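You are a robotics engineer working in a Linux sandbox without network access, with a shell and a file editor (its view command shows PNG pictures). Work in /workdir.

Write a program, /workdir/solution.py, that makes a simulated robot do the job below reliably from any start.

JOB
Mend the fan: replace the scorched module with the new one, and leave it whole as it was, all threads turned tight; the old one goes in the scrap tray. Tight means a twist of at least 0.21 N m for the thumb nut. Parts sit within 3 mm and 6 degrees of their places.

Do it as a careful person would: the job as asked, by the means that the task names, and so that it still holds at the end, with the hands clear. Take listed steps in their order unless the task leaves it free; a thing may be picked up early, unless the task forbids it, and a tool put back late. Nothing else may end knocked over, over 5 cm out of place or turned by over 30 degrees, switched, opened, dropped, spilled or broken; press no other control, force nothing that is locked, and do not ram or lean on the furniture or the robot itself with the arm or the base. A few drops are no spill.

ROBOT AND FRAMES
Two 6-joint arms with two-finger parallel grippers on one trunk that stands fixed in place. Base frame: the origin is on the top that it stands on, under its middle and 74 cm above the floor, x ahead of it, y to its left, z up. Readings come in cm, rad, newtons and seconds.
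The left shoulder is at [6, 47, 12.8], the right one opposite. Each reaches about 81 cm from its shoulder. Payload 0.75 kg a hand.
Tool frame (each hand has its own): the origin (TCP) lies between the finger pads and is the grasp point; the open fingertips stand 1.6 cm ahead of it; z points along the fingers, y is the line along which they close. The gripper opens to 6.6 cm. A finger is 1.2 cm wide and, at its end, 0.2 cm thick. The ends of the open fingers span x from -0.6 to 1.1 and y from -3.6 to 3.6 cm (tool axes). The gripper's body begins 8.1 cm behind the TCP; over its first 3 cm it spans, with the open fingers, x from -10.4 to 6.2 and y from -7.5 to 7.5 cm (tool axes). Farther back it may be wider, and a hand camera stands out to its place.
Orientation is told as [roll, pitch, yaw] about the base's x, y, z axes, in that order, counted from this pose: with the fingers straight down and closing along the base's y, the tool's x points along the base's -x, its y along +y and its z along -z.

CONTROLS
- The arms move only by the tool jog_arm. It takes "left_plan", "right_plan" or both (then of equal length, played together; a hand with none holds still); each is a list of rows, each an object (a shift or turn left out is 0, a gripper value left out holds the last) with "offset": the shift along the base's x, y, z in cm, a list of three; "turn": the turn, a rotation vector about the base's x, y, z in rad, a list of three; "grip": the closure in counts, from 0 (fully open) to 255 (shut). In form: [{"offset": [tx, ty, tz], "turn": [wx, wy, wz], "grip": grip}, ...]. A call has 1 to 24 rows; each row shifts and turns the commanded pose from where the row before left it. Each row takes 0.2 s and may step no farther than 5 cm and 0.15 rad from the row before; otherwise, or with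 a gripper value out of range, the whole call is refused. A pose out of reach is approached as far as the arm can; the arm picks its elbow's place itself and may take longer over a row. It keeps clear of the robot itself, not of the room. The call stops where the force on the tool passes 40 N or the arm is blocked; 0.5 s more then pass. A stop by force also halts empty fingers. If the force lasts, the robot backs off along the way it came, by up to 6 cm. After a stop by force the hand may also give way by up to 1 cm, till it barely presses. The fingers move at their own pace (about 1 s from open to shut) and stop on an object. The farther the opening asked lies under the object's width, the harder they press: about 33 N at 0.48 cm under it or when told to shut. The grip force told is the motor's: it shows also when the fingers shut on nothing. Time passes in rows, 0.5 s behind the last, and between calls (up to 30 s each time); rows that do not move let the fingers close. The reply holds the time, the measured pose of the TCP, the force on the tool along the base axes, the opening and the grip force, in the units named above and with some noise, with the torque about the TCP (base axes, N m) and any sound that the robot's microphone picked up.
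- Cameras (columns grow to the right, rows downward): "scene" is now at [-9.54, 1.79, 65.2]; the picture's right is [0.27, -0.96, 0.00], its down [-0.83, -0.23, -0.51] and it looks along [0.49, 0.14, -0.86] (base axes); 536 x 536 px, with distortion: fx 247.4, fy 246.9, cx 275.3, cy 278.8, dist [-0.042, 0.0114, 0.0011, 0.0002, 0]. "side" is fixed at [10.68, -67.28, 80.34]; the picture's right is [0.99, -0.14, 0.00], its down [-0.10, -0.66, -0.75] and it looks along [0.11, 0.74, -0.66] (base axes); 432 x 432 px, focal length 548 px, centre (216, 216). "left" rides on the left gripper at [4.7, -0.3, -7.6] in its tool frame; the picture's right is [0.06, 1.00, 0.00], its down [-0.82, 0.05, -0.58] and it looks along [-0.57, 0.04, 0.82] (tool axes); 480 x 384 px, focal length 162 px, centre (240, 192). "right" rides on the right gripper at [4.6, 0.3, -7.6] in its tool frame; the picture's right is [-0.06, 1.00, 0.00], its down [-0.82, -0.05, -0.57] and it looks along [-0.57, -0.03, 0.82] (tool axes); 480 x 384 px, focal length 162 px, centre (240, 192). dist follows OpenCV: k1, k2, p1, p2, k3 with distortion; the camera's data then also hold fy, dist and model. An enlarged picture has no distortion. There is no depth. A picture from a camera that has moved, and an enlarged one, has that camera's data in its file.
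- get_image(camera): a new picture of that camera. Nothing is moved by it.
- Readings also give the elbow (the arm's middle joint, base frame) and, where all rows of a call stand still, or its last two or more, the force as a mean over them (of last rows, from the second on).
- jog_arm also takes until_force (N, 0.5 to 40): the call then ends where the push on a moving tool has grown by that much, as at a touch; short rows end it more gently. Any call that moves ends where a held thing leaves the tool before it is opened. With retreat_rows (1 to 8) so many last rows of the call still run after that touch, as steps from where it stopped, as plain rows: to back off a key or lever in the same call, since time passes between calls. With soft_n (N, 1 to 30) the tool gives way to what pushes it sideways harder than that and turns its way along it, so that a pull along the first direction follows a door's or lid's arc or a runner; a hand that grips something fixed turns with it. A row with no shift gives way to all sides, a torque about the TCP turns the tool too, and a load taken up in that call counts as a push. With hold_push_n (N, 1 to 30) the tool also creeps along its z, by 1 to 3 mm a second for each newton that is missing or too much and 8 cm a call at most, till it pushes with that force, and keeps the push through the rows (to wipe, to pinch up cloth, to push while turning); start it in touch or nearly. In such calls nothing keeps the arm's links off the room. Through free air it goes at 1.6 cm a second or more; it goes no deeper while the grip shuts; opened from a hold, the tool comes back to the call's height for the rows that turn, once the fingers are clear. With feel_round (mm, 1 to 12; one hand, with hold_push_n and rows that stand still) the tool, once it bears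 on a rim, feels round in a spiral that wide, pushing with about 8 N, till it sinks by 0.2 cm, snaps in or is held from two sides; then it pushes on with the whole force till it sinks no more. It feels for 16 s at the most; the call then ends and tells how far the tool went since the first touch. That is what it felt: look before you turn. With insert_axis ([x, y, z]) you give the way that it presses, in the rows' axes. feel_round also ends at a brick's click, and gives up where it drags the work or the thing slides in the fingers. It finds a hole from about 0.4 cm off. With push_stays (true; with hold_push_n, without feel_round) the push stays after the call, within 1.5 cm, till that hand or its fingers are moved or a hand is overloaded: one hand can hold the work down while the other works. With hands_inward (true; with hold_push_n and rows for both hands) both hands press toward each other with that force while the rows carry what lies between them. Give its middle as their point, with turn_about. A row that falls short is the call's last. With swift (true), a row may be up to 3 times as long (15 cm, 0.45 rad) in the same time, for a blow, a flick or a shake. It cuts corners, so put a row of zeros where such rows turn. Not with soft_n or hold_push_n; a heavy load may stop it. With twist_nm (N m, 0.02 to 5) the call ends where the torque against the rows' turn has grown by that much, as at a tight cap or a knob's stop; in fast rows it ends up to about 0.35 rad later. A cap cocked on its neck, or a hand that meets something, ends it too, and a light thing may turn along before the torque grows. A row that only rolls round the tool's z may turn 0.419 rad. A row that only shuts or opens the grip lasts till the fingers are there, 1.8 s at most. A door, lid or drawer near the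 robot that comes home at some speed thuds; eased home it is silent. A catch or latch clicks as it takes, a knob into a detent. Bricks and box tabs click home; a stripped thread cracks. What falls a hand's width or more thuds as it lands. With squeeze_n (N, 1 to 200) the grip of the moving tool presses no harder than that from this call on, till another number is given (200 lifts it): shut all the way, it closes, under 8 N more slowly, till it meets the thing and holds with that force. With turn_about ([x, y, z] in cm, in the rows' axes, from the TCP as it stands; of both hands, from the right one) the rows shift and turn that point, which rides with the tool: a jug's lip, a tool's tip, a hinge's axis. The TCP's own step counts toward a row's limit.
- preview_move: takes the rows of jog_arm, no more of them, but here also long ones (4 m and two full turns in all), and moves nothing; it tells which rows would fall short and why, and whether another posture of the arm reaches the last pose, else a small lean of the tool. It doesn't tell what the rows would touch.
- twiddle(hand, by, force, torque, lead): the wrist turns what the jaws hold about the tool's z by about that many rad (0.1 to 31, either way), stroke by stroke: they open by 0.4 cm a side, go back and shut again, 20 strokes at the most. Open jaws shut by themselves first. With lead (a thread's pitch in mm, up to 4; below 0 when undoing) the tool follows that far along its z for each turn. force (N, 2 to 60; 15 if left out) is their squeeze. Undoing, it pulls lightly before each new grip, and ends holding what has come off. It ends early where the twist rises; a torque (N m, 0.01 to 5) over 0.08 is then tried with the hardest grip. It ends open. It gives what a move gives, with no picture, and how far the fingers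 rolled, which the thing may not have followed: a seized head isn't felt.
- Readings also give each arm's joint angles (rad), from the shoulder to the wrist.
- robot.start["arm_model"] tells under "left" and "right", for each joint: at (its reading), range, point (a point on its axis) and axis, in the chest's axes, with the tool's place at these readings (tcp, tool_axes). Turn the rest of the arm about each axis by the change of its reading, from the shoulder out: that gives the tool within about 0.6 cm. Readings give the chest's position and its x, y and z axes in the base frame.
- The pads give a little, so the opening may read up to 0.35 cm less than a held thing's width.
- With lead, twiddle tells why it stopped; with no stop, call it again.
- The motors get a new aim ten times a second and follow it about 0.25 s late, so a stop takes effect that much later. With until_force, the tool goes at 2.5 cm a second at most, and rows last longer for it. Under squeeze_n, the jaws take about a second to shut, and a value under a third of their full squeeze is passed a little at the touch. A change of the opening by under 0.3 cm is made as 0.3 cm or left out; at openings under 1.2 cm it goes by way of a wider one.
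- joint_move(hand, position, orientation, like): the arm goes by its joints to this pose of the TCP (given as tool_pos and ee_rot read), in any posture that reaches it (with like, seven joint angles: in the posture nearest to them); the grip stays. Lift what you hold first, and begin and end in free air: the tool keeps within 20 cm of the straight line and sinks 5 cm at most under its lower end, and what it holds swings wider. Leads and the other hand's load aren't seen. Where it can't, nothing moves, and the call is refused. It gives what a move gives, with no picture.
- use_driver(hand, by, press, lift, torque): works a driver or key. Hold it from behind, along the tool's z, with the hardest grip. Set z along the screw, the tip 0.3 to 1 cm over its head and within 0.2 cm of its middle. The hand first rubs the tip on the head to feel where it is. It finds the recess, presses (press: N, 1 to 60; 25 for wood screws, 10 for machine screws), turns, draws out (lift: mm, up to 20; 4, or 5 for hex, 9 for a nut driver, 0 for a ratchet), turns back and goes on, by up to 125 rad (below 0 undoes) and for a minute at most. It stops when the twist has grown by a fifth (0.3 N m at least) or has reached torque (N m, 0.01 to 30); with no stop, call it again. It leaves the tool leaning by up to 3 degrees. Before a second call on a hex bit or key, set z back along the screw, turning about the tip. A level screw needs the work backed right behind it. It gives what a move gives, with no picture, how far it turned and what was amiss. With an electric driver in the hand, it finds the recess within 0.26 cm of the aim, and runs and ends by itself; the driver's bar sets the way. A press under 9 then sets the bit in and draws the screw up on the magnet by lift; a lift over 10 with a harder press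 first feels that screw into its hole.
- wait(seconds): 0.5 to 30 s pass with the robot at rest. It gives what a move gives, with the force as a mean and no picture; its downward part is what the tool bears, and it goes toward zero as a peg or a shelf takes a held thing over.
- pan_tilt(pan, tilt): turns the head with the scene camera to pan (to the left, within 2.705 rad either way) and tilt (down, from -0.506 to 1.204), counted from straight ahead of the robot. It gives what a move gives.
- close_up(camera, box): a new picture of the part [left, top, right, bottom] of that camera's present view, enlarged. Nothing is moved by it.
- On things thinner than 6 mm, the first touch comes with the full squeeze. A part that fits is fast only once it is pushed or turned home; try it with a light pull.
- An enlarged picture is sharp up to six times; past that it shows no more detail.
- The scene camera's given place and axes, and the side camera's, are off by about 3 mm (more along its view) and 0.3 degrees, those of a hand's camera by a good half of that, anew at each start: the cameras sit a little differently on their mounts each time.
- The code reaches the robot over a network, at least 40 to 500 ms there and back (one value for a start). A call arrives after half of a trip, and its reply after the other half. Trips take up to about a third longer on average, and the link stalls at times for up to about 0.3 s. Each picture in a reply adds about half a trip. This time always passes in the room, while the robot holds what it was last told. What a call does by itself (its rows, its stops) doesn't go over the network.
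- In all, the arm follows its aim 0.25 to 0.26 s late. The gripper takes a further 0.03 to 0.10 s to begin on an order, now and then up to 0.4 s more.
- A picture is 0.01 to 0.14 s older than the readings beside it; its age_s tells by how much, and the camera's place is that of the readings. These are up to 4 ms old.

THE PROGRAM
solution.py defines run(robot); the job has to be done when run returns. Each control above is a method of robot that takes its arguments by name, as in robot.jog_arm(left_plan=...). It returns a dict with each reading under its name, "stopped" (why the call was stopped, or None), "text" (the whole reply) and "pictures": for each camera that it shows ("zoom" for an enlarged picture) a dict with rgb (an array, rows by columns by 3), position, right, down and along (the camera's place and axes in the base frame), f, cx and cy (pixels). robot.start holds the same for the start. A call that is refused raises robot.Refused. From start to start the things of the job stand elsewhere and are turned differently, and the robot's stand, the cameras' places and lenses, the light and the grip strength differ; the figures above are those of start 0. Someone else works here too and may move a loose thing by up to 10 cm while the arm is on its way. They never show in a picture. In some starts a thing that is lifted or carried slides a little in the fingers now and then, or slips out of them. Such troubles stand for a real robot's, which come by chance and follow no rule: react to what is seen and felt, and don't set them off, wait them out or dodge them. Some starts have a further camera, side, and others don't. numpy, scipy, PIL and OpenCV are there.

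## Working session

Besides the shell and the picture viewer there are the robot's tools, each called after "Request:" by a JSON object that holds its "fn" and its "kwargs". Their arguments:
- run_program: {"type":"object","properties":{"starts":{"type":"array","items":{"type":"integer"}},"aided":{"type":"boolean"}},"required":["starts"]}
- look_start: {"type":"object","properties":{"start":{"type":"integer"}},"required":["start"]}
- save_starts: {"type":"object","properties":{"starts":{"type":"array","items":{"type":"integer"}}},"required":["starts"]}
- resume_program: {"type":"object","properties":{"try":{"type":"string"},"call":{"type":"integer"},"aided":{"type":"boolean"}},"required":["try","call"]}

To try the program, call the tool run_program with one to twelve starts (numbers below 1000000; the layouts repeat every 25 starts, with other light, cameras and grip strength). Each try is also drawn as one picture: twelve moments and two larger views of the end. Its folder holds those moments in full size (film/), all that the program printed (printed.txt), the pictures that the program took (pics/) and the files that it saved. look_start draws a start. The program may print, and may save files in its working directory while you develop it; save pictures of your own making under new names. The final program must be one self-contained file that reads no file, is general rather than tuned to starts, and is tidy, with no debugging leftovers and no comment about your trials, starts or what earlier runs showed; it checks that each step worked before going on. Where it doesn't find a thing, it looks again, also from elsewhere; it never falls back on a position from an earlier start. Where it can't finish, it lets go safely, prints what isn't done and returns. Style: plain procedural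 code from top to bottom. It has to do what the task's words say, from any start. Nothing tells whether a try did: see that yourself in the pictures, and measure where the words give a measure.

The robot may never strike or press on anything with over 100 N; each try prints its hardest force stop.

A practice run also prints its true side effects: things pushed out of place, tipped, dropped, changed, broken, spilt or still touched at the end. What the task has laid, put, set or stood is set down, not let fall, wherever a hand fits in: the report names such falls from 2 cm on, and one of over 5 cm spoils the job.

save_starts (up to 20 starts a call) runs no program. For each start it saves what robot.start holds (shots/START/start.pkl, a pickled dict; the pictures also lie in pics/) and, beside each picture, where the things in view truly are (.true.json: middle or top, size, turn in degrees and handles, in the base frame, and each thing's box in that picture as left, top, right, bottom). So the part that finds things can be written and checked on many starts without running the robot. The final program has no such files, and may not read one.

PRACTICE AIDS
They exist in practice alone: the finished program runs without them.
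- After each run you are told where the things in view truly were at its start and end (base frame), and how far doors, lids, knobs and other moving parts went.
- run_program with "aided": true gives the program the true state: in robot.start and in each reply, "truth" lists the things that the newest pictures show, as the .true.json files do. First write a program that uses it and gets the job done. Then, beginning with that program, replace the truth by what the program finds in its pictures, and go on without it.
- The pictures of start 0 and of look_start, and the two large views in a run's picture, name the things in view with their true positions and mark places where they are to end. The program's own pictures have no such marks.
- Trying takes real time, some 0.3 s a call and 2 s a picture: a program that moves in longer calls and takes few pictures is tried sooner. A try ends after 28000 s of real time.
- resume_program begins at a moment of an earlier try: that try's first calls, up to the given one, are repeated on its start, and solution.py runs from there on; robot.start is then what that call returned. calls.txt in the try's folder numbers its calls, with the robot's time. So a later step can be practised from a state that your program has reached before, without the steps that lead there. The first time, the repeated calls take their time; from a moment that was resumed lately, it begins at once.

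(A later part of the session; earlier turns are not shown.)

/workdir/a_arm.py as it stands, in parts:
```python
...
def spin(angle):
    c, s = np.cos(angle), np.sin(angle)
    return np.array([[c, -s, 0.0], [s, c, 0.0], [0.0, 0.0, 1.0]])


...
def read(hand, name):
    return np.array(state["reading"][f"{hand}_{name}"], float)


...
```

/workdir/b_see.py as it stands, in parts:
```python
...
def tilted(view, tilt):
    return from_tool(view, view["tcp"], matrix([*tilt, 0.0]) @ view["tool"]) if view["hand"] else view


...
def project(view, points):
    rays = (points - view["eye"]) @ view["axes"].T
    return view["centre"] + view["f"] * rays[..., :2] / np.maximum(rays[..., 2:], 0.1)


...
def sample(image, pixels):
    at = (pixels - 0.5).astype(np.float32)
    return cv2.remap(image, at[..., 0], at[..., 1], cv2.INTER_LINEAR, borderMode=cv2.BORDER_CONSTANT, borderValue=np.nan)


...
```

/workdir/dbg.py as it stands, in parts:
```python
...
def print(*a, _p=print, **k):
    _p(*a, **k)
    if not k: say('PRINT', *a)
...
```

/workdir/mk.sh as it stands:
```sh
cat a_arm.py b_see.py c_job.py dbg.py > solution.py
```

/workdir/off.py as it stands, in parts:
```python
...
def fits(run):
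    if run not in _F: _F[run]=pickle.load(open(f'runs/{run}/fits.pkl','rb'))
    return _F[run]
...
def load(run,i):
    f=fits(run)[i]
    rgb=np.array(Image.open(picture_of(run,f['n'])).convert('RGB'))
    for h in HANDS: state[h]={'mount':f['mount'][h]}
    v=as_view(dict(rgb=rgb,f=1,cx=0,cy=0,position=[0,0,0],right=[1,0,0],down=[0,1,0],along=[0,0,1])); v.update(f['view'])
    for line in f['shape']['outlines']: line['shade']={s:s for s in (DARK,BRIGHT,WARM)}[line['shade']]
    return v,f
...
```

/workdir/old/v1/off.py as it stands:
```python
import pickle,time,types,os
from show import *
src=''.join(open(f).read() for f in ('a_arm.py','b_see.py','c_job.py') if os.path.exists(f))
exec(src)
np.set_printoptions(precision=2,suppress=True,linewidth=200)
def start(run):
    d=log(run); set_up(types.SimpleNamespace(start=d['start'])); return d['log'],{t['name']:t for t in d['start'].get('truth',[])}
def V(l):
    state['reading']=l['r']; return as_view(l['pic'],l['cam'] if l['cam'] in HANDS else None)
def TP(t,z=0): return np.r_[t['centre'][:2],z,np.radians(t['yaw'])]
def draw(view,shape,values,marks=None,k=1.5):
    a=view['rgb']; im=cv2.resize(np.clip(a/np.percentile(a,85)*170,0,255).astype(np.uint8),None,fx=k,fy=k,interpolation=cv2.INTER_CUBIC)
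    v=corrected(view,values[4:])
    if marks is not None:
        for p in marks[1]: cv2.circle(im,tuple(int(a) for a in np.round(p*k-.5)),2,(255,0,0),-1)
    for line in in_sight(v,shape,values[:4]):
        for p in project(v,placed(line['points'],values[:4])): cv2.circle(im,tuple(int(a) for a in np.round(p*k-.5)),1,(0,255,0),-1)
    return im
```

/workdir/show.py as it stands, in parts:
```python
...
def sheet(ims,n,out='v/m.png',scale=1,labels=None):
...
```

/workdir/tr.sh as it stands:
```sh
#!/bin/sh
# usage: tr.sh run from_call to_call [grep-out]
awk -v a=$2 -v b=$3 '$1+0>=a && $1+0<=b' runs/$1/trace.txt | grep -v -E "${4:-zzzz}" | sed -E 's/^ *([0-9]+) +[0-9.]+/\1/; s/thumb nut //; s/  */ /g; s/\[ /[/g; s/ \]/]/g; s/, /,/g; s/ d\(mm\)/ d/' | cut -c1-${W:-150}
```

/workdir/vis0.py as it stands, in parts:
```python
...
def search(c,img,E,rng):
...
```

```bash
cd /workdir && cat a_arm.py b_see.py c_job.py > solution.py && cat dbg.py && cat exp_drop.py && cat off.py && ls runs | tail -20
```

```text
import pickle, time, os, traceback
np.set_printoptions(precision=2, suppress=True, linewidth=200)
TRUTH, FITS, D = {}, [], dict(n=0, depth=0)
OUT = open('trace.txt', 'w'); LOG = open('moves.txt', 'w')
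def say(*a):
    print(f"{D['n']:4d} {state['reading']['t']:6.1f}", ' ' * D['depth'], *a, file=OUT, flush=True)
def tru(*names):
    return ' '.join(f"{n.split()[-1] if 'module' not in n else n[:3]}={TRUTH[n].get('centre')}/{TRUTH[n].get('yaw')}" for n in names if n in TRUTH)
ALL = ('stove fan foot', 'stove fan head', 'thumb nut', 'new module', 'scorched module')
_call = call
def call(name, **arguments):
    D['n'] += 1
    reply = _call(name, **arguments)
    for t in reply.get('truth') or []: TRUTH[t['name']] = t
    if 'left_tool_pos' in reply:
        h = 'right' if 'right_plan' in arguments else 'left'
        rows = arguments.get(h + '_plan', [])
        LOG.write(f"{D['n']} {reply['t']} {name} {len(rows)} d {np.sum([r.get('offset', [0,0,0]) for r in rows], axis=0)} p {read(h,'tool_pos')} q6 {read(h,'joint angles')[6]} F {read(h,'contact_force')} Tz {read(h,'wrist_torque')[2]} w {read(h,'grip_width')}\n"); LOG.flush()
    extra = [l for l in reply.get('text', '').split('\n') if not l.startswith(('left_', 'right_', 'chest', 'head pan', 't:'))]
    if 'out of reach' in reply.get('text', ''): say('SHORT', [l[:200] for l in extra if 'out of reach' in l])
    if reply.get('stopped'): say('STOP', name, reply['stopped'][:150])
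    elif name == 'jog_arm' and 'sound' in reply.get('text', ''): say('SOUND', extra)
    return reply
_play = play
JL = []
def play(hand, rows, **o):
    ok = False
    try:
        r = _play(hand, rows, **o); ok = not r
        return r
    finally:
        q = joints(hand)
        JL.append(dict(n=D['n'], hand=hand, ok=ok, q=q, aim=inverse(hand, *state[hand]['aim']), J=forward(hand, q)[2], F=read(hand, 'contact_force'), T=read(hand, 'wrist_torque'),
                       rows=len(rows), grip='grip' in rows[0], held=state[hand]['held'] and state[hand]['held']['name'], lean=state[hand]['lean'].copy(), t=state['reading']['t']))
_fit = fit
def fit(view, shape, prior, doubt, *a):
    values, score, share = _fit(view, shape, prior, doubt, *a)
    d = values - prior
    say(f"fit#{len(FITS)} {len(shape['outlines'])} at", values[:3], f"d(mm) {d[:3]*10} dyaw {np.degrees(d[3]):.1f} tilt {np.degrees(values[4:])} sc {score:.2f} sh {share:.2f}")
    v = {k: x for k, x in view.items() if k not in ('rgb', 'grey', 'warm')}
    if v.get('held'): v['held'] = dict(v['held'])
    FITS.append(dict(n=D['n'], view=v, shape=shape, prior=prior.copy(), doubt=doubt, args=a, values=values.copy(), score=score, share=share,
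                     mount={h: state[h]['mount'] for h in HANDS}, truth=dict(TRUTH)))
    return values, score, share
def _wrap(name, show=None, enter=True):
    f = globals()[name]
    def g(*a, **k):
        if enter: say('>', name, *[x['name'] for x in a if isinstance(x, dict) and 'name' in x])
        D['depth'] += 1
        try: r = f(*a, **k)
        finally: D['depth'] -= 1
        if show: say('<', name, show(r, *a))
        return r
    globals()[name] = g
def _pose(h): return f"tcp {read(h,'tool_pos')} F {read(h,'contact_force')} Tz {read(h,'wrist_torque')[2]}"
_guesses = guesses
def guesses(site):
    for p in _guesses(site):
        say('guess', site['name'], p, tru(*ALL) if site['place'] is not None else ''); yield p
_candidates = candidates
VIEWS = []
def candidates(view, shape, middle, reach):
    VIEWS.append(dict(n=D['n'], view={k: x for k, x in view.items() if k not in ('rgb', 'grey', 'warm', 'held')}, shape=shape, middle=middle, reach=reach, truth=dict(TRUTH), mount={h: state[h]['mount'] for h in HANDS}))
    say('search', view['hand'] or 'scene', middle[:2], reach)
    return _candidates(view, shape, middle, reach)
_roll = roll
def roll(hand, angle, step, **o):
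    r = _roll(hand, angle, step, **o)
    if abs(angle) < 0.1: say(f"step {angle:.3f} q6 {joints(hand)[5]:.3f} Tz {read(hand,'wrist_torque')[2]} Fz {read(hand,'contact_force')[2]} z {read(hand,'tool_pos')[2]}", tru('stove fan foot', 'thumb nut'))
    return r
_wrap('bear_down', lambda r, h, f: f"{r:.1f} " + _pose(h), False)
_wrap('free_spot', lambda r, *a: r, False)
_wrap('calibrate', lambda r, h, f: f"wrist {np.degrees(state[h]['wrist_error'])} mount {10*(state[h]['mount'][0]-state[h]['told_mount'][0])} {np.degrees(rotvec(state[h]['mount'][1].T@state[h]['told_mount'][1]))}")
_wrap('lower', lambda r, h, p, *a: f"left {r:.2f} side {10*(read(h,'tool_pos')-p)[:2]} " + _pose(h), False)
_wrap('lift', lambda r, h, p, *a: f"side {10*(read(h,'tool_pos')-p)[:2]} " + _pose(h), False)
_wrap('grasp', lambda r, h, p, *a: f"{p['name']} w {read(h,'grip_width')} " + _pose(h) + ' ' + tru('stove fan foot', 'thumb nut'), False)
_wrap('turn_nut', lambda r, h, n, *a: f"{r} q6 {joints(h)[5]:.2f} seat {n['seat']:.2f} " + _pose(h), False)
_wrap('lies_at', lambda r, *a: r, False)
_wrap('recover', lambda r, *a: tru(*ALL))
_wrap('tighten', lambda r, *a: f"{r} " + tru('stove fan foot', 'thumb nut'))
for _n in ('take', 'set_down', 'put_on_stud', 'unscrew', 'screw_down', 'shift_fan'): _wrap(_n, lambda r, *a: tru(*ALL))
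def print(*a, _p=print, **k):
    _p(*a, **k)
    if not k: say('PRINT', *a)
_run = run
def run(robot):
    try: _run(robot)
    except Exception: print(traceback.format_exc()[-400:])
    say('END', tru(*ALL))
    pickle.dump(VIEWS, open('views.pkl', 'wb')); pickle.dump(FITS, open('fits.pkl', 'wb')); pickle.dump(JL, open('joints.pkl', 'wb'))

_bring = bring
RNG = np.random.default_rng(1)
NAMES = {'thumb nut': 'thumb nut', 'fan head': 'stove fan head', 'scorched module': 'scorched module'}
def bring(part, goal):
    if part['name'] not in NAMES: raise KeyboardInterrupt
    _bring(part, None)
    hand, home = state['worker'], part['site']['place'].copy()
    rng = np.random.default_rng(int(abs(state['fan']['place'][0]) * 1000))
    for k in range(9):
        take(hand, part)
        h = rng.uniform(10, 18.5) if k % 2 == 0 else 18.5
        p, r = pose_for(hand, home, 0, 0); a = rng.uniform(0, 7); d = np.array([np.cos(a), np.sin(a), 0])
        travel(hand, np.r_[p[:2], h] - (d * 5 if k % 2 else 2 * UP), r, 0.5)
        state[hand]['held'] = None
        g = int(255 * (1 - (part['width'] + 0.4) / 6.6))
        way = (d * 2 if k % 2 else 1.5 * UP).tolist()
        try: play(hand, [{'offset': way, 'grip': g}] + [{'offset': way}] * 3)
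        except Mishap: pass
        clear_off(hand); table_view(home, 20)
        t = TRUTH[NAMES[part['name']]]
        say('DROP', part['name'], 'moving' if k % 2 else 'rising', round(h, 1), t['centre'], 'tilt', t['tilt'], 'yaw', t['yaw'], 'away %.1f' % np.hypot(*(np.array(t['centre'][:2]) - home[:2])), t['foot_top_z'])
        place = np.r_[t['centre'][:2], 0.0, np.radians(t['yaw'])]
        if part['shape'] is HEAD: place[:2] += 1.75 * spin(place[3])[:2, 1]
        site = site_for(part, place)
        look_down(hand, site, 5.0)
        if 15 < t['tilt'] < 165 or (t['tilt'] > 15 and part['shape'] is HEAD):
            record(part, site); return
        record(part, site)
    take(hand, part); set_down(hand, home)
_run2 = _run
def _run(robot):
    try: _run2(robot)
    except KeyboardInterrupt: pass
def persist(remedy, step, *a):
    try: step(*a)
    except Mishap as e:
        print('Trouble', e); free_hands()
        for p in state['parts']:
            if p['site'] is None: record(p, site_for(p, np.array([60., 60, 0, 0])))
    return True
import pickle,time,types,os,glob
from show import *
exec(''.join(open(f).read() for f in ('a_arm.py','b_see.py','c_job.py')))
np.set_printoptions(precision=2,suppress=True,linewidth=200)
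_F={}
def fits(run):
    if run not in _F: _F[run]=pickle.load(open(f'runs/{run}/fits.pkl','rb'))
    return _F[run]
def picture_of(run,n):
    calls=[l.split() for l in open(f'runs/{run}/calls.txt')]
    k=[int(c[0]) for c in calls if len(c)>3 and c[3] in('close_up','get_image')]
    files=sorted((p for p in glob.glob(f'runs/{run}/pics/*.png') if not os.path.basename(p).startswith('000_')),key=lambda p:int(os.path.basename(p).split('_')[0]))
    return files[sum(c<=n for c in k)-1]
def load(run,i):
    f=fits(run)[i]
    rgb=np.array(Image.open(picture_of(run,f['n'])).convert('RGB'))
    for h in HANDS: state[h]={'mount':f['mount'][h]}
    v=as_view(dict(rgb=rgb,f=1,cx=0,cy=0,position=[0,0,0],right=[1,0,0],down=[0,1,0],along=[0,0,1])); v.update(f['view'])
    for line in f['shape']['outlines']: line['shade']={s:s for s in (DARK,BRIGHT,WARM)}[line['shade']]
    return v,f
def refit(v,f,shape=None): return fit(v,shape or f['shape'],f['prior'],f['doubt'],*f['args'])
def draw(view,shape,values,k=1):
    a=view['rgb']; im=cv2.resize((np.clip(a/np.percentile(a,92),0,1)**.75*235).astype(np.uint8),None,fx=k,fy=k,interpolation=cv2.INTER_CUBIC)
    v=tilted(view,values[4:])
    for line in in_sight(v,shape,values):
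        if line['exact']:
            for p in edges_near(v,line,values,.1)[1]: cv2.circle(im,tuple(int(a) for a in np.round(p*k-.5)),2,(255,0,0),-1)
        for p in project(v,placed(line['points'],values)): cv2.circle(im,tuple(int(a) for a in np.round(p*k-.5)),1,(0,255,0),-1)
    return im
def show(items,n=4,again=False,scale=1):
    ims=[];lab=[]
    for run,i in items:
        v,f=load(run,i); x,sc,sh=refit(v,f) if again else (f['values'],f['score'],f['share'])
        ims.append(draw(v,f['shape'],x)); lab.append(f'{run} #{i} sc {sc:.2f} sh {sh:.2f}')
    sheet(ims,n,labels=lab,scale=scale)
if __name__=='__main__':
    import sys
    items=[]
    for a in sys.argv[1:]:
        if '_' in a: run=a.replace('_','_start')
        else: items.append((run,int(a)))
    show(items,min(4,len(items)),scale=.9)
026_start0
026_start1
026_start20
026_start28
026_start4
026_start7
027_start1002
027_start1005
027_start1006
027_start1008
027_start1009
027_start1010
027_start1012
027_start1014
027_start1015
027_start4
028_start1006
028_start1012
028_start1014
028_start1015
```

Request:
{"fn": "run_program", "kwargs": {"starts": [1016,1017]}}

```text
start 1016: the program ran to its end; ended at 901 s after 773 calls; force stops 0; side effects: none; picture: runs/029_start1016/film.png
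truly, at the start (base frame, cm): stove fan foot middle [11.0, 24.0, 6.1], turned -165.0 degrees; new module middle [0.0, 13.7, 1.7], turned -135.0 degrees; stove fan head middle [10.5, 25.7, 9.0], turned -165.0 degrees; thumb nut middle [11.0, 24.0, 12.0], turned -165.0 degrees; scrap top [33.7, 25.9, 0.4], turned -161.0 degrees; scrap tray middle [33.7, 25.9, 1.1], turned -161.0 degrees; left curio cabinet left door middle [50.7, -62.7, 26.0], turned to 0.0 degrees (shut 0.0, open 100.0); green swivel arm middle [49.1, 42.1, 1.2], turned -45.0 degrees; blue swivel arm middle [55.5, 48.4, 1.2], turned -45.0 degrees; tower knob middle [48.7, 61.0, 1.2], turned -135.0 degrees; stove fan leaflet middle [21.2, -6.9, 13.3], turned -137.0 degrees
truly, at the end (base frame, cm): stove fan foot middle [11.0, 25.3, 6.1], turned -173.0 degrees; new module middle [11.0, 25.3, 6.5], turned -172.0 degrees; stove fan head middle [10.9, 27.0, 9.0], turned -173.0 degrees; thumb nut middle [11.0, 25.3, 12.0], turned -22.0 degrees; scorched module middle [33.3, 25.5, 0.7], turned -71.0 degrees; scrap top [33.3, 25.7, 0.4], turned -161.0 degrees; left curio cabinet left door middle [50.7, -62.7, 26.0], turned to 0.0 degrees (shut 0.0, open 100.0); scrap tray middle [33.3, 25.7, 1.1], turned -161.0 degrees; green swivel arm middle [49.1, 42.1, 1.2], turned -45.0 degrees; tower knob middle [48.7, 61.0, 1.2], turned -135.0 degrees; blue swivel arm middle [55.5, 48.4, 1.2], turned -45.0 degrees; stove fan leaflet middle [21.2, -6.9, 13.3], turned -137.0 degrees; dog biscuit middle [53.7, 65.1, 0.8], turned -135.0 degrees
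truly, parts that move: left curio cabinet left door turns from 0 (shut) to 100 (open) degrees: 0 at the start, 0 to 0 on the way, 0 at the end
Trouble: the fan head does not sit on the stud

start 1017: the program ran to its end; ended at 863 s after 704 calls; force stops 0; side effects: none; picture: runs/029_start1017/film.png
truly, at the start (base frame, cm): stove fan foot middle [23.1, 8.9, 6.1], turned -136.0 degrees; new module middle [6.0, 12.2, 1.7], turned -157.0 degrees; stove fan head middle [21.8, 10.2, 9.0], turned -136.0 degrees; thumb nut middle [23.1, 8.9, 12.0], turned -136.0 degrees; scorched module middle [23.1, 8.9, 6.5], turned -136.0 degrees; scrap top [25.3, 36.8, 0.4], turned -111.0 degrees; left curio cabinet left door middle [50.7, -62.7, 26.0], turned to 0.0 degrees (shut 0.0, open 100.0); scrap tray middle [25.3, 36.8, 1.1], turned -111.0 degrees; model car middle [55.5, -52.7, 9.0], turned 120.0 degrees; green swivel arm middle [49.1, 42.1, 1.2], turned -45.0 degrees; stove fan leaflet middle [29.9, -10.6, 13.3], turned -133.0 degrees; left cabinet third shelf left car rear wheel middle [58.4, -57.6, 7.4], turned to 0.0 degrees (shut 0.0, open 360.0); blue swivel arm middle [55.5, 48.4, 1.2], turned -45.0 degrees
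truly, at the end (base frame, cm): stove fan foot middle [23.1, 8.8, 6.1], turned -137.0 degrees; new module middle [23.1, 8.7, 6.5], turned 134.0 degrees; stove fan head middle [21.9, 10.0, 9.0], turned -136.0 degrees; thumb nut middle [23.1, 8.8, 12.0], turned 32.0 degrees; scorched module middle [25.7, 37.1, 0.7], turned -21.0 degrees; scrap top [25.4, 36.8, 0.4], turned -111.0 degrees; left curio cabinet left door middle [50.7, -62.7, 26.0], turned to 0.0 degrees (shut 0.0, open 100.0); scrap tray middle [25.4, 36.8, 1.1], turned -111.0 degrees; green swivel arm middle [49.1, 42.1, 1.2], turned -45.0 degrees; model car middle [55.5, -52.7, 9.0], turned 120.0 degrees; stove fan leaflet middle [29.9, -10.6, 13.3], turned -133.0 degrees; tower knob middle [48.7, 61.0, 1.2], turned -135.0 degrees; blue swivel arm middle [55.5, 48.4, 1.2], turned -45.0 degrees; left cabinet third shelf left car rear wheel middle [58.4, -57.6, 7.4], turned to 0.0 degrees (shut 0.0, open 360.0)
truly, parts that move: left curio cabinet left door turns from 0 (shut) to 100 (open) degrees: 0 at the start, 0 to 0 on the way, 0 at the end; left cabinet third shelf left car rear wheel turns from 0 (shut) to 360 (open) degrees: 0 at the start, 0 to 0 on the way, 0 at the end
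```

```bash
cd /workdir && sh mk.sh && grep -h DROP runs/028_*/trace.txt | wc -l; for r in 1006 1012 1014 1015; do echo $r; grep DROP runs/028_start$r/trace.txt | cut -c1-150; done; cat show.py
```

```text
55
1006
 234  287.0  DROP thumb nut rising 15.5 [9.4, 18.6, 0.8] tilt 180 yaw 130.0 away 3.5 [0.0, 1.6]
 301  374.6  DROP thumb nut moving 18.5 [6.7, 28.7, 0.8] tilt 0 yaw -137.0 away 8.5 [0.0, 1.6]
 327  413.6  DROP thumb nut rising 12.9 [8.4, 22.9, 0.8] tilt 180 yaw 69.0 away 3.4 [0.0, 1.6]
 360  455.8  DROP thumb nut moving 18.5 [11.9, 19.3, 0.8] tilt 180 yaw 62.0 away 5.7 [0.0, 1.6]
 385  492.3  DROP thumb nut rising 16.3 [5.0, 19.9, 0.8] tilt 180 yaw 64.0 away 1.3 [0.0, 1.6]
 432  559.8  DROP thumb nut moving 18.5 [7.2, 8.9, 0.8] tilt 180 yaw 44.0 away 11.3 [0.0, 1.6]
 471  621.4  DROP thumb nut rising 14.1 [5.8, 20.4, 0.8] tilt 180 yaw 120.0 away 0.5 [0.0, 1.6]
 620  809.0  DROP fan head rising 15.8 [21.5, 51.2, 4.5] tilt 90 yaw 87.0 away 8.0 [-4.0, 13.0]
 708  912.4  DROP scorched module rising 12.1 [13.9, 24.8, 0.3] tilt 0 yaw -69.0 away 0.7 [0.0, 0.6]
 743  954.7  DROP scorched module moving 18.5 [9.3, 27.7, 0.3] tilt 0 yaw -58.0 away 5.9 [0.0, 0.6]
 781 1004.4  DROP scorched module rising 12.1 [14.4, 24.6, 9.0] tilt 0 yaw -69.0 away 0.4 [8.7, 9.3]
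 821 1053.1  DROP scorched module moving 18.5 [16.7, 20.9, 2.2] tilt 90 yaw -128.0 away 4.6 [0.0, 4.4]
1012
 244  295.1  DROP thumb nut rising 10.3 [31.8, 42.6, 0.8] tilt 180 yaw -109.0 away 4.2 [0.0, 1.6]
 277  333.0  DROP thumb nut moving 18.5 [37.2, 37.4, 0.8] tilt 180 yaw -101.0 away 5.5 [0.0, 1.6]
 311  373.4  DROP thumb nut rising 14.6 [31.8, 38.4, 11.5] tilt 180 yaw -106.0 away 0.0 [10.7, 12.3]
 347  414.4  DROP thumb nut moving 18.5 [33.7, 32.0, 0.8] tilt 0 yaw 128.0 away 6.6 [0.0, 1.6]
 381  455.3  DROP thumb nut rising 15.5 [32.1, 38.4, 0.8] tilt 0 yaw 140.0 away 0.3 [0.0, 1.6]
 417  495.2  DROP thumb nut moving 18.5 [22.7, 39.8, 0.8] tilt 180 yaw -14.0 away 9.2 [0.0, 1.6]
 453  538.1  DROP thumb nut rising 15.7 [36.6, 36.2, 0.8] tilt 0 yaw 142.0 away 5.2 [0.0, 1.6]
 482  573.4  DROP thumb nut moving 18.5 [32.9, 43.5, 0.8] tilt 0 yaw 141.0 away 5.2 [0.0, 1.6]
 514  611.2  DROP thumb nut rising 15.4 [31.8, 38.6, 12.0] tilt 0 yaw 132.0 away 0.2 [11.2, 12.8]
 648  763.4  DROP fan head rising 13.9 [25.8, 15.3, 9.0] tilt 0 yaw -88.0 away 26.8 [6.8, 11.3]
 721  878.2  DROP fan head moving 18.5 [25.8, 15.3, 9.0] tilt 0 yaw -88.0 away 26.8 [6.8, 11.3]
 855 1063.2  DROP scorched module rising 14.2 [27.5, 15.4, 6.5] tilt 0 yaw -88.0 away 24.3 [6.2, 6.8]
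 907 1137.8  DROP scorched module moving 18.5 [27.5, 15.4, 6.5] tilt 0 yaw -88.0 away 24.3 [6.2, 6.8]
 965 1225.1  DROP scorched module rising 12.9 [27.5, 15.4, 6.5] tilt 0 yaw -88.0 away 24.3 [6.2, 6.8]
1023 1305.0  DROP scorched module moving 18.5 [27.5, 15.4, 6.5] tilt 0 yaw -88.0 away 24.3 [6.2, 6.8]
1081 1387.0  DROP scorched module rising 11.8 [27.5, 15.4, 6.5] tilt 0 yaw -88.0 away 24.3 [6.2, 6.8]
1138 1465.6  DROP scorched module moving 18.5 [27.5, 15.4, 6.5] tilt 0 yaw -88.0 away 24.3 [6.2, 6.8]
1193 1544.3  DROP scorched module rising 15.4 [27.5, 15.4, 6.5] tilt 0 yaw -88.0 away 24.3 [6.2, 6.8]
1250 1623.2  DROP scorched module moving 18.5 [27.5, 15.4, 6.5] tilt 0 yaw -88.0 away 24.3 [6.2, 6.8]
1313 1708.0  DROP scorched module rising 14.6 [27.5, 15.4, 6.5] tilt 0 yaw -88.0 away 24.3 [6.2, 6.8]
1014
 243  305.9  DROP thumb nut rising 13.5 [-8.1, 29.4, 0.8] tilt 0 yaw 6.0 away 7.4 [0.0, 1.6]
 277  354.0  DROP thumb nut moving 18.5 [-1.8, 25.2, 0.8] tilt 180 yaw 178.0 away 0.5 [0.0, 1.6]
 311  401.2  DROP thumb nut rising 17.0 [-0.2, 24.9, 0.8] tilt 180 yaw -171.0 away 2.1 [0.0, 1.6]
 427  539.0  DROP fan head rising 13.3 [30.1, 52.5, 2.2] tilt 0 yaw 16.0 away 2.3 [0.0, 4.5]
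 462  585.2  DROP fan head moving 18.5 [37.1, 52.3, 2.2] tilt 0 yaw 22.0 away 8.6 [0.0, 4.5]
 500  635.0  DROP fan head rising 18.5 [29.6, 52.5, 2.2] tilt 0 yaw 16.0 away 2.0 [0.0, 4.5]
 535  681.3  DROP fan head moving 18.5 [43.0, 56.0, 2.2] tilt 179 yaw -147.0 away 14.3 [-0.1, 4.5]
 635  800.1  DROP scorched module rising 10.1 [-1.5, 15.8, 0.3] tilt 0 yaw -106.0 away 0.9 [0.0, 0.6]
 666  843.7  DROP scorched module moving 18.5 [-1.0, 20.3, 0.3] tilt 0 yaw -121.0 away 5.2 [0.0, 0.6]
 702  891.0  DROP scorched module rising 18.1 [-1.4, 15.8, 0.3] tilt 0 yaw -107.0 away 1.0 [0.0, 0.6]
 739  939.4  DROP scorched module moving 18.5 [3.3, 14.4, 0.3] tilt 0 yaw -63.0 away 5.7 [0.0, 0.6]
 773  990.5  DROP scorched module rising 10.7 [-1.6, 16.5, 0.3] tilt 0 yaw -101.0 away 1.4 [0.0, 0.6]
 806 1035.6  DROP scorched module moving 18.5 [0.7, 11.0, 0.3] tilt 0 yaw -107.0 away 5.3 [0.0, 0.6]
 840 1089.8  DROP scorched module rising 11.0 [-1.0, 16.1, 0.3] tilt 0 yaw 164.0 away 1.5 [0.0, 0.6]
 871 1132.9  DROP scorched module moving 18.5 [2.0, 12.8, 0.3] tilt 0 yaw 164.0 away 5.0 [0.0, 0.6]
 907 1187.3  DROP scorched module rising 13.4 [-1.4, 16.3, 0.3] tilt 0 yaw 72.0 away 1.3 [0.0, 0.6]
1015
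 367  477.4  DROP scorched module rising 15.3 [38.6, 28.7, 11.9] tilt 0 yaw 148.0 away 0.3 [11.5, 12.2]
 404  524.7  DROP scorched module moving 18.5 [38.8, 26.8, 0.3] tilt 180 yaw -4.0 away 1.8 [0.0, 0.6]
 445  579.6  DROP scorched module rising 16.0 [39.5, 28.3, 0.3] tilt 0 yaw 146.0 away 0.7 [0.0, 0.6]
 489  633.4  DROP scorched module moving 18.5 [43.3, 27.5, 0.3] tilt 0 yaw 150.0 away 4.6 [0.0, 0.6]
 530  689.0  DROP scorched module rising 13.0 [38.8, 28.7, 0.3] tilt 0 yaw 148.0 away 0.1 [0.0, 0.6]
 568  737.1  DROP scorched module moving 18.5 [43.2, 27.9, 0.3] tilt 0 yaw 172.0 away 4.4 [0.0, 0.6]
 601  784.5  DROP scorched module rising 17.1 [38.8, 28.1, 0.3] tilt 0 yaw 153.0 away 0.5 [0.0, 0.6]
import sys,pickle,numpy as np
from PIL import Image,ImageDraw
def sheet(ims,n,out='v/m.png',scale=1,labels=None):
    ims=[Image.fromarray(i) if isinstance(i,np.ndarray) else i for i in ims]
    ims=[i.resize((int(i.width*scale),int(i.height*scale)),Image.LANCZOS) for i in ims]
    w=max(i.width for i in ims);h=max(i.height for i in ims)
    M=Image.new('RGB',(w*n,h*((len(ims)+n-1)//n)))
    for k,i in enumerate(ims):
        if labels: ImageDraw.Draw(i).text((3,3),str(labels[k]),fill=(255,0,255))
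        M.paste(i,(k%n*w,k//n*h))
    M.save(out)
def log(run): return pickle.load(open(f'runs/{run}/log.pkl','rb'))
```

View /workdir/runs/029_start1016/film.png

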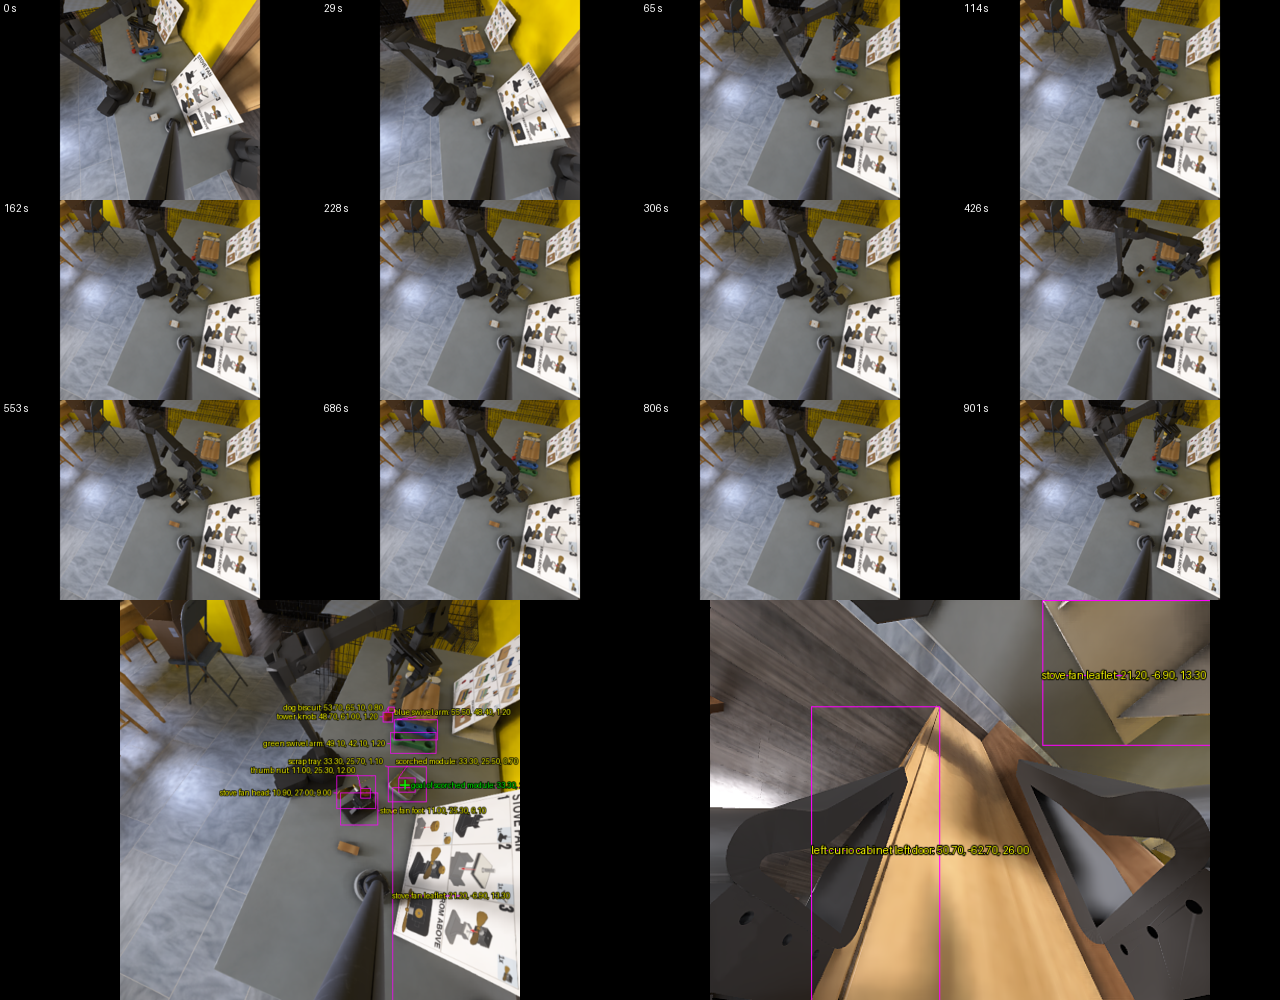

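```bash
cd /workdir && cat > dropview.py <<'E'
from off import *
import re
def drops(run):
    for l in open(f'runs/{run}/trace.txt'):
        if 'DROP' in l:
            n=int(l.split()[0]); tilt=int(re.search(r'tilt (\d+)',l).group(1)); name=l.split()[4]
            F=fits(run); i=[k for k,f in enumerate(F) if f['n']>n]
            if i: yield n,name,tilt,i[0],l
if __name__=='__main__':
    ims=[];lab=[]
    for run in ('028_start1006','028_start1012','028_start1014'):
        for n,name,tilt,i,l in drops(run):
            if name!='nut' or '0.8]' not in l: continue
            v,f=load(run,i)
            c=project(tilted(v,f['values'][4:]),f['values'][:3]+[0,0,1.0]).astype(int)
            a=v['rgb'][max(c[1]-70,0):c[1]+70,max(c[0]-70,0):c[0]+70]
            ims.append(cv2.resize(np.clip(a*1.3,0,255).astype(np.uint8),(240,240),interpolation=cv2.INTER_CUBIC)); lab.append(f"{run[-4:]} {n} t{tilt} {f['score']:.2f} {f['share']:.2f} z{f['values'][2]:.1f}")
    sheet(ims,6,labels=lab)
E
python dropview.py
```

```text
(no output)
```

View /workdir/v/m.png

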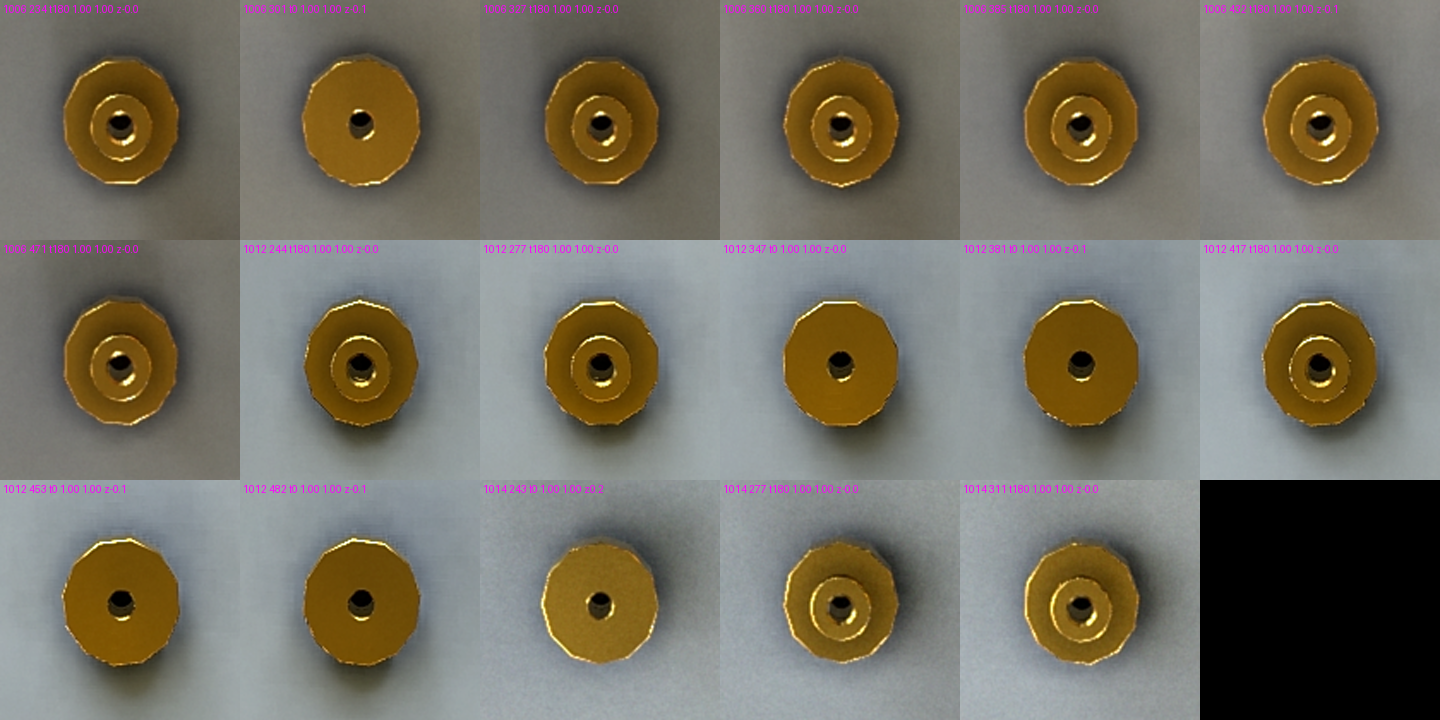

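```bash
cd /workdir && cat > t1.py <<'E'
from dropview import *
ims=[];lab=[]
for run,ns in (('028_start1006',(620,821,708)),('028_start1014',(427,535)),('028_start1015',(404,445))):
    for n,name,tilt,i,l in drops(run):
        if n not in ns: continue
        v,f=load(run,i)
        a=v['rgb']; ims.append((np.clip(a/np.percentile(a,92),0,1)**.6*235).astype(np.uint8)); lab.append(f"{run[-4:]} {n} t{tilt} {f['score']:.2f} {f['share']:.2f} z{f['values'][2]:.1f}")
sheet(ims,3,labels=lab)
E
python t1.py; W=150 ./tr.sh 027_start1008 270 330 'zzzz' | head -40
```

```text
278 < lift side [-0.65 -0.39] tcp [22.44 16.22 17.06] F [0.1 -1.5 -8.] Tz 0.01
278 < take foot=[22.3,15.5,6.1]/-133.0 head=[21.0,16.7,15.2]/-133.0 nut=[-1.5,20.2,0.8]/-16.0 new=[5.6,10.9,1.7]/-144.0 sco=[22.4,15.5,6.5]/-133.0
278 > set_down
280 STOP jog_arm stopped in row 8 (left hand): the held thing left the tool; the commanded pose is now the measured one
280 PRINT Trouble: stopped in row 8 (left hand): the held thing left the tool; the commanded pose is now the measured one
280 > recover
287 search scene [24.98 25.52] 13.0
287 guess fan head [18.51 13.7 0. 2.21] foot=[22.3,15.5,6.1]/-133.0 head=[32.2,42.8,4.0]/-122.0 nut=[-1.5,20.2,0.8]/-16.0 new=[5.6,10.9,1.7]/-144.0 sc
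291 fit#22 2 at [20.24 13.52 -0.06] d [17.36 -1.77 -0.57] dyaw 19.4 tilt [0. 0.01] sc 0.60 sh 0.39
291 guess fan head [22.16 18.2 0. 0.6] foot=[22.3,15.5,6.1]/-133.0 head=[32.2,42.8,4.0]/-122.0 nut=[-1.5,20.2,0.8]/-16.0 new=[5.6,10.9,1.7]/-144.0 sco
293 fit#23 2 at [20.57 18.4 -0.03] d [-15.81 2.03 -0.31] dyaw -1.7 tilt [0.02 -0.02] sc -0.04 sh 0.39
293 guess fan head [22.88 14.32 0. 1.99] foot=[22.3,15.5,6.1]/-133.0 head=[32.2,42.8,4.0]/-122.0 nut=[-1.5,20.2,0.8]/-16.0 new=[5.6,10.9,1.7]/-144.0 s
296 fit#24 2 at [22.93 14.46 -0.02] d [0.46 1.44 -0.17] dyaw -1.1 tilt [-0.02 0.03] sc 0.24 sh 0.41
300 search left [24.98 25.52] 13.0
300 guess fan head [19.16 16.09 0. 0.72] foot=[22.3,15.5,6.1]/-133.0 head=[32.2,42.8,4.0]/-122.0 nut=[-1.5,20.2,0.8]/-16.0 new=[5.6,10.9,1.7]/-144.0 s
303 fit#25 2 at [19. 15.38 0.] d [-1.56 -7.12 0.03] dyaw 21.9 tilt [0.02 -0.] sc 0.48 sh 0.44
303 guess fan head [25.28 18.92 0. -1.] foot=[22.3,15.5,6.1]/-133.0 head=[32.2,42.8,4.0]/-122.0 nut=[-1.5,20.2,0.8]/-16.0 new=[5.6,10.9,1.7]/-144.0 sc
305 fit#26 2 at [25.21 18.77 0.51] d [-0.73 -1.54 5.11] dyaw 3.2 tilt [0.01 0.04] sc 0.42 sh 0.51
310 search scene [18. 17.] 30.0
310 guess fan head [32.75 41.6 0. 2.35] foot=[22.3,15.5,6.1]/-133.0 head=[32.2,42.8,4.0]/-122.0 nut=[-1.5,20.2,0.8]/-16.0 new=[5.6,10.9,1.7]/-144.0 sc
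315 fit#27 2 at [31.66 43.05 0.04] d [-10.88 14.46 0.41] dyaw 12.6 tilt [-0.01 0.] sc 0.31 sh 0.45
315 guess fan head [18.6 13.7 0. 2.21] foot=[22.3,15.5,6.1]/-133.0 head=[32.2,42.8,4.0]/-122.0 nut=[-1.5,20.2,0.8]/-16.0 new=[5.6,10.9,1.7]/-144.0 sco
317 fit#28 2 at [21.38 13.73 0.01] d [27.81 0.3 0.09] dyaw -24.2 tilt [-0.02 -0.02] sc 0.69 sh 0.65
317 < recover foot=[22.3,15.5,6.1]/-133.0 head=[32.2,42.8,4.0]/-122.0 nut=[-1.5,20.2,0.8]/-16.0 new=[5.6,10.9,1.7]/-144.0 sco=[22.4,15.5,6.5]/-133.0
317 > take scorched module
322 fit#29 2 at [22.58 16.21 0.09] d [0.75 -0.45 -0.4] dyaw -0.3 tilt [-0.38 -0.51] sc 0.97 sh 0.81
324 fit#30 2 at [22.54 16.23 0.03] d [-0.43 0.12 -0.61] dyaw 0.0 tilt [-0.68 -0.2] sc 0.98 sh 0.91
```

View /workdir/v/m.png

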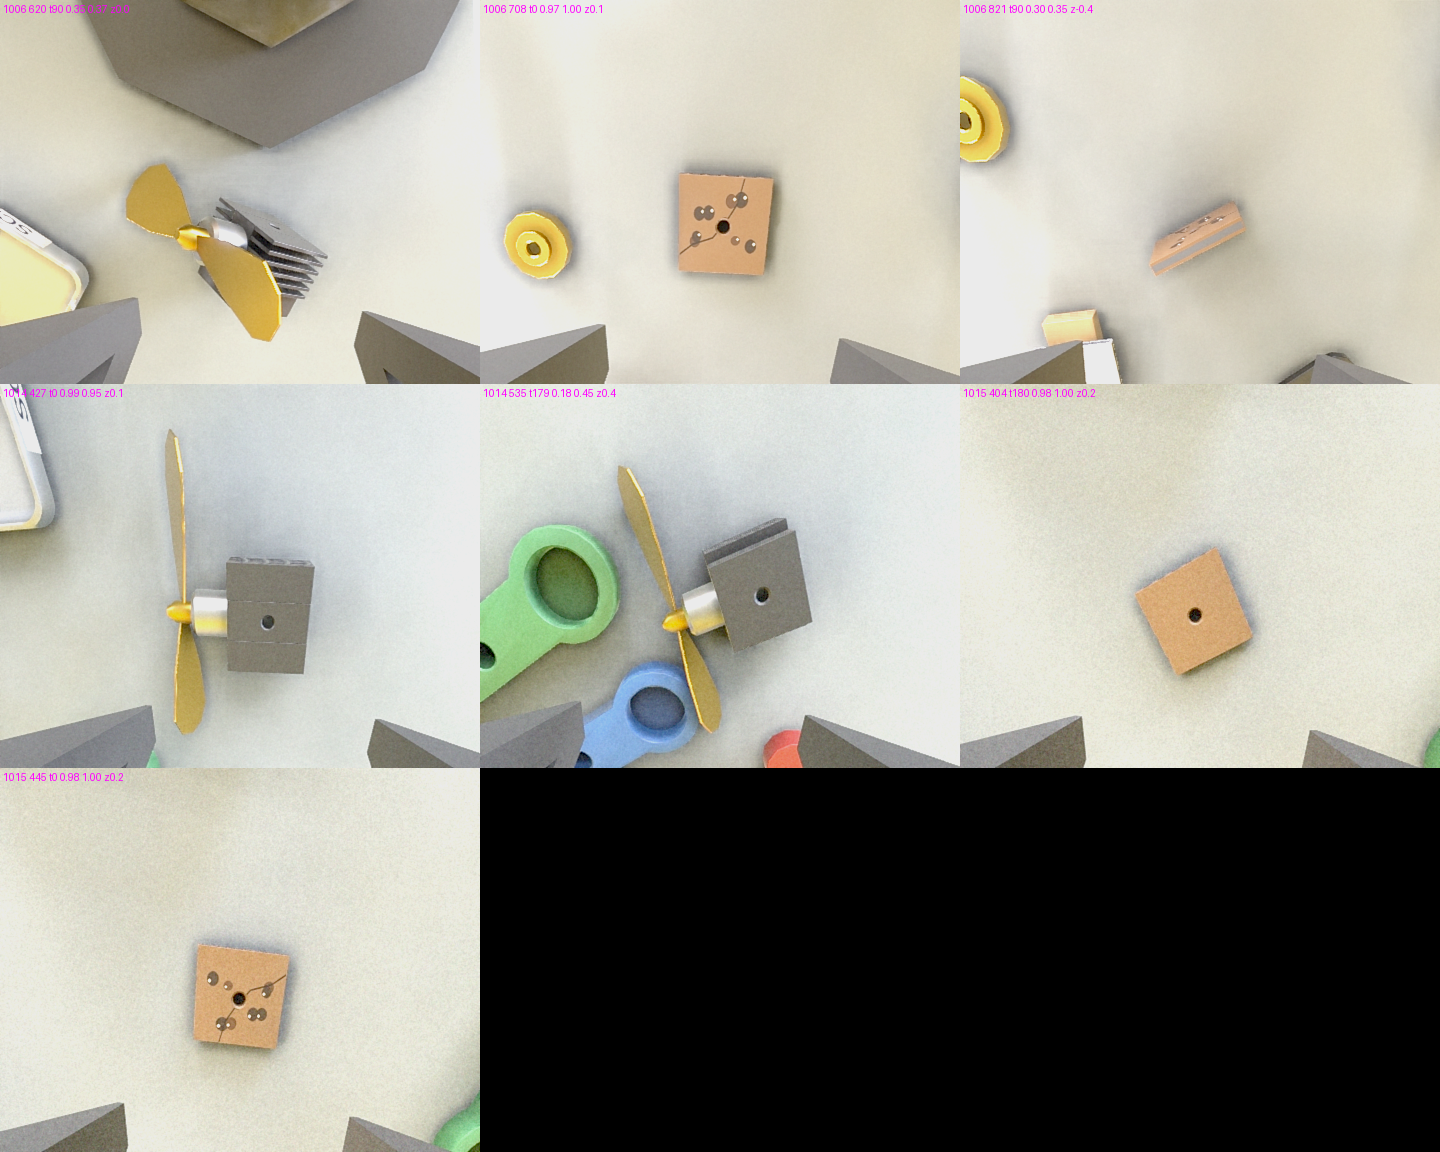

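```bash
cd /workdir && ls runs | cut -c1-3 | sort | uniq -c | tr '\n' ' '; echo; for f in runs/0{16,17,18,19,20,21,22,23,24,25,26,27}_*/trace.txt; do python - "$f" <<'E'
import sys,re
L=open(sys.argv[1]).read().split('\n')
last=''
for k,l in enumerate(L):
    m=re.search(r'> (take|unscrew) (.*)',l)
    if m: last=m.group(2)
    m=re.search(r'> (take|unscrew|set_down|put_on_stud|shift_fan|screw_down)',l)
    if m: step=m.group(1)
    if 'PRINT' in l and ('left the tool' in l or 'slipped' in l):
        nxt=[x for x in L[k:] if '< recover' in x]
        key={'thumb nut':'nut','fan head':'head','new module':'new','scorched module':'sco'}.get(last.strip(),'?')
        r=re.search(key+r'=\[.*?\]',nxt[0]).group(0) if nxt and key!='?' and re.search(key+r'=\[.*?\]',nxt[0]) else ''
        print(sys.argv[1][5:-10],l.split()[0],step,last,'|',l.split('Trouble:')[1][:45],'|',r)
E
done
```

```text
      1 003       1 004       1 005       3 006       1 007       1 008       1 009       1 010       1 011       1 012       1 013       1 014      12 015       2 016       4 017       4 018       1 019       8 020       1 021       1 022       1 023       1 024       1 025       6 026      10 027       4 028       2 029 
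026_start7 247 take fan head |  stopped in row 1 (left hand): the held thing | head=[22.3, 9.5, 9.0]
027_start1002 477 put_on_stud fan head |  stopped in row 5 (left hand): the held thing | head=[24.8, 54.8, 2.2]
027_start1008 280 set_down fan head |  stopped in row 8 (left hand): the held thing | head=[32.2, 42.8, 4.0]
027_start1010 497 put_on_stud thumb nut |  stopped in row 6 (left hand): the held thing | nut=[29.1, 43.2, 0.8]Traceback (most recent call last):
  File "<stdin>", line 13, in <module>
IndexError: list index out of range
Traceback (most recent call last):
  File "<stdin>", line 2, in <module>
FileNotFoundError: [Errno 2] No such file or directory: 'runs/019_*/trace.txt'
Traceback (most recent call last):
  File "<stdin>", line 2, in <module>
FileNotFoundError: [Errno 2] No such file or directory: 'runs/021_*/trace.txt'
Traceback (most recent call last):
  File "<stdin>", line 2, in <module>
FileNotFoundError: [Errno 2] No such file or directory: 'runs/022_*/trace.txt'
Traceback (most recent call last):
  File "<stdin>", line 2, in <module>
FileNotFoundError: [Errno 2] No such file or directory: 'runs/023_*/trace.txt'
Traceback (most recent call last):
  File "<stdin>", line 2, in <module>
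FileNotFoundError: [Errno 2] No such file or directory: 'runs/024_*/trace.txt'
Traceback (most recent call last):
  File "<stdin>", line 2, in <module>
FileNotFoundError: [Errno 2] No such file or directory: 'runs/025_*/trace.txt'
```

```bash
cd /workdir && cat > t2.py <<'E'
from dropview import *
ims=[];lab=[]
def flat(v,c,z,yaw,half=9,pitch=0.04):
    s=np.arange(-half,half,pitch); x,y=np.meshgrid(s,-s)
    P=np.dstack([x,y,0*x])@spin(yaw).T+[c[0],c[1],z]
    a=np.nan_to_num(sample(v['rgb'],project(v,P))); im=(np.clip(a/np.percentile(v['rgb'],92),0,1)**.6*235).astype(np.uint8).copy()
    for k in range(-half,half+1):
        q=int((k+half)/pitch); 
        im[min(q,len(im)-1),::4]=(255,0,0) if k==0 else (0,0,255); im[::4,min(q,len(im)-1)]=(255,0,0) if k==0 else (0,0,255)
    return im
for run,i in (('028_start1006',[i for n,_,_,i,_ in drops('028_start1006') if n==620][0]),('027_start1008',27)):
    v,f=load(run,i); t=f['truth']['stove fan head']; print(t, v['eye'], v['tcp'])
    ims.append((np.clip(v['rgb']/np.percentile(v['rgb'],92),0,1)**.6*235).astype(np.uint8))
    for z in (7.3,4.4): ims.append(flat(v,t['centre'],z,np.radians(t['yaw'])))
sheet(ims,3)
E
python t2.py
```

```text
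{'name': 'stove fan head', 'centre': [21.5, 51.2, 4.5], 'size': [15.2, 7.9, 4.5], 'yaw': 87.0, 'tilt': 90, 'foot_top_z': [-4.0, 13.0]} [15.41 49.46 26.56] [19.75 51.24 18.66]
{'name': 'stove fan head', 'centre': [32.2, 42.8, 4.0], 'size': [15.2, 7.9, 4.5], 'yaw': -122.0, 'tilt': 90, 'foot_top_z': [0.0, 7.9]} [27.98 42.22 26.21] [32.57 41.51 18.47]
```

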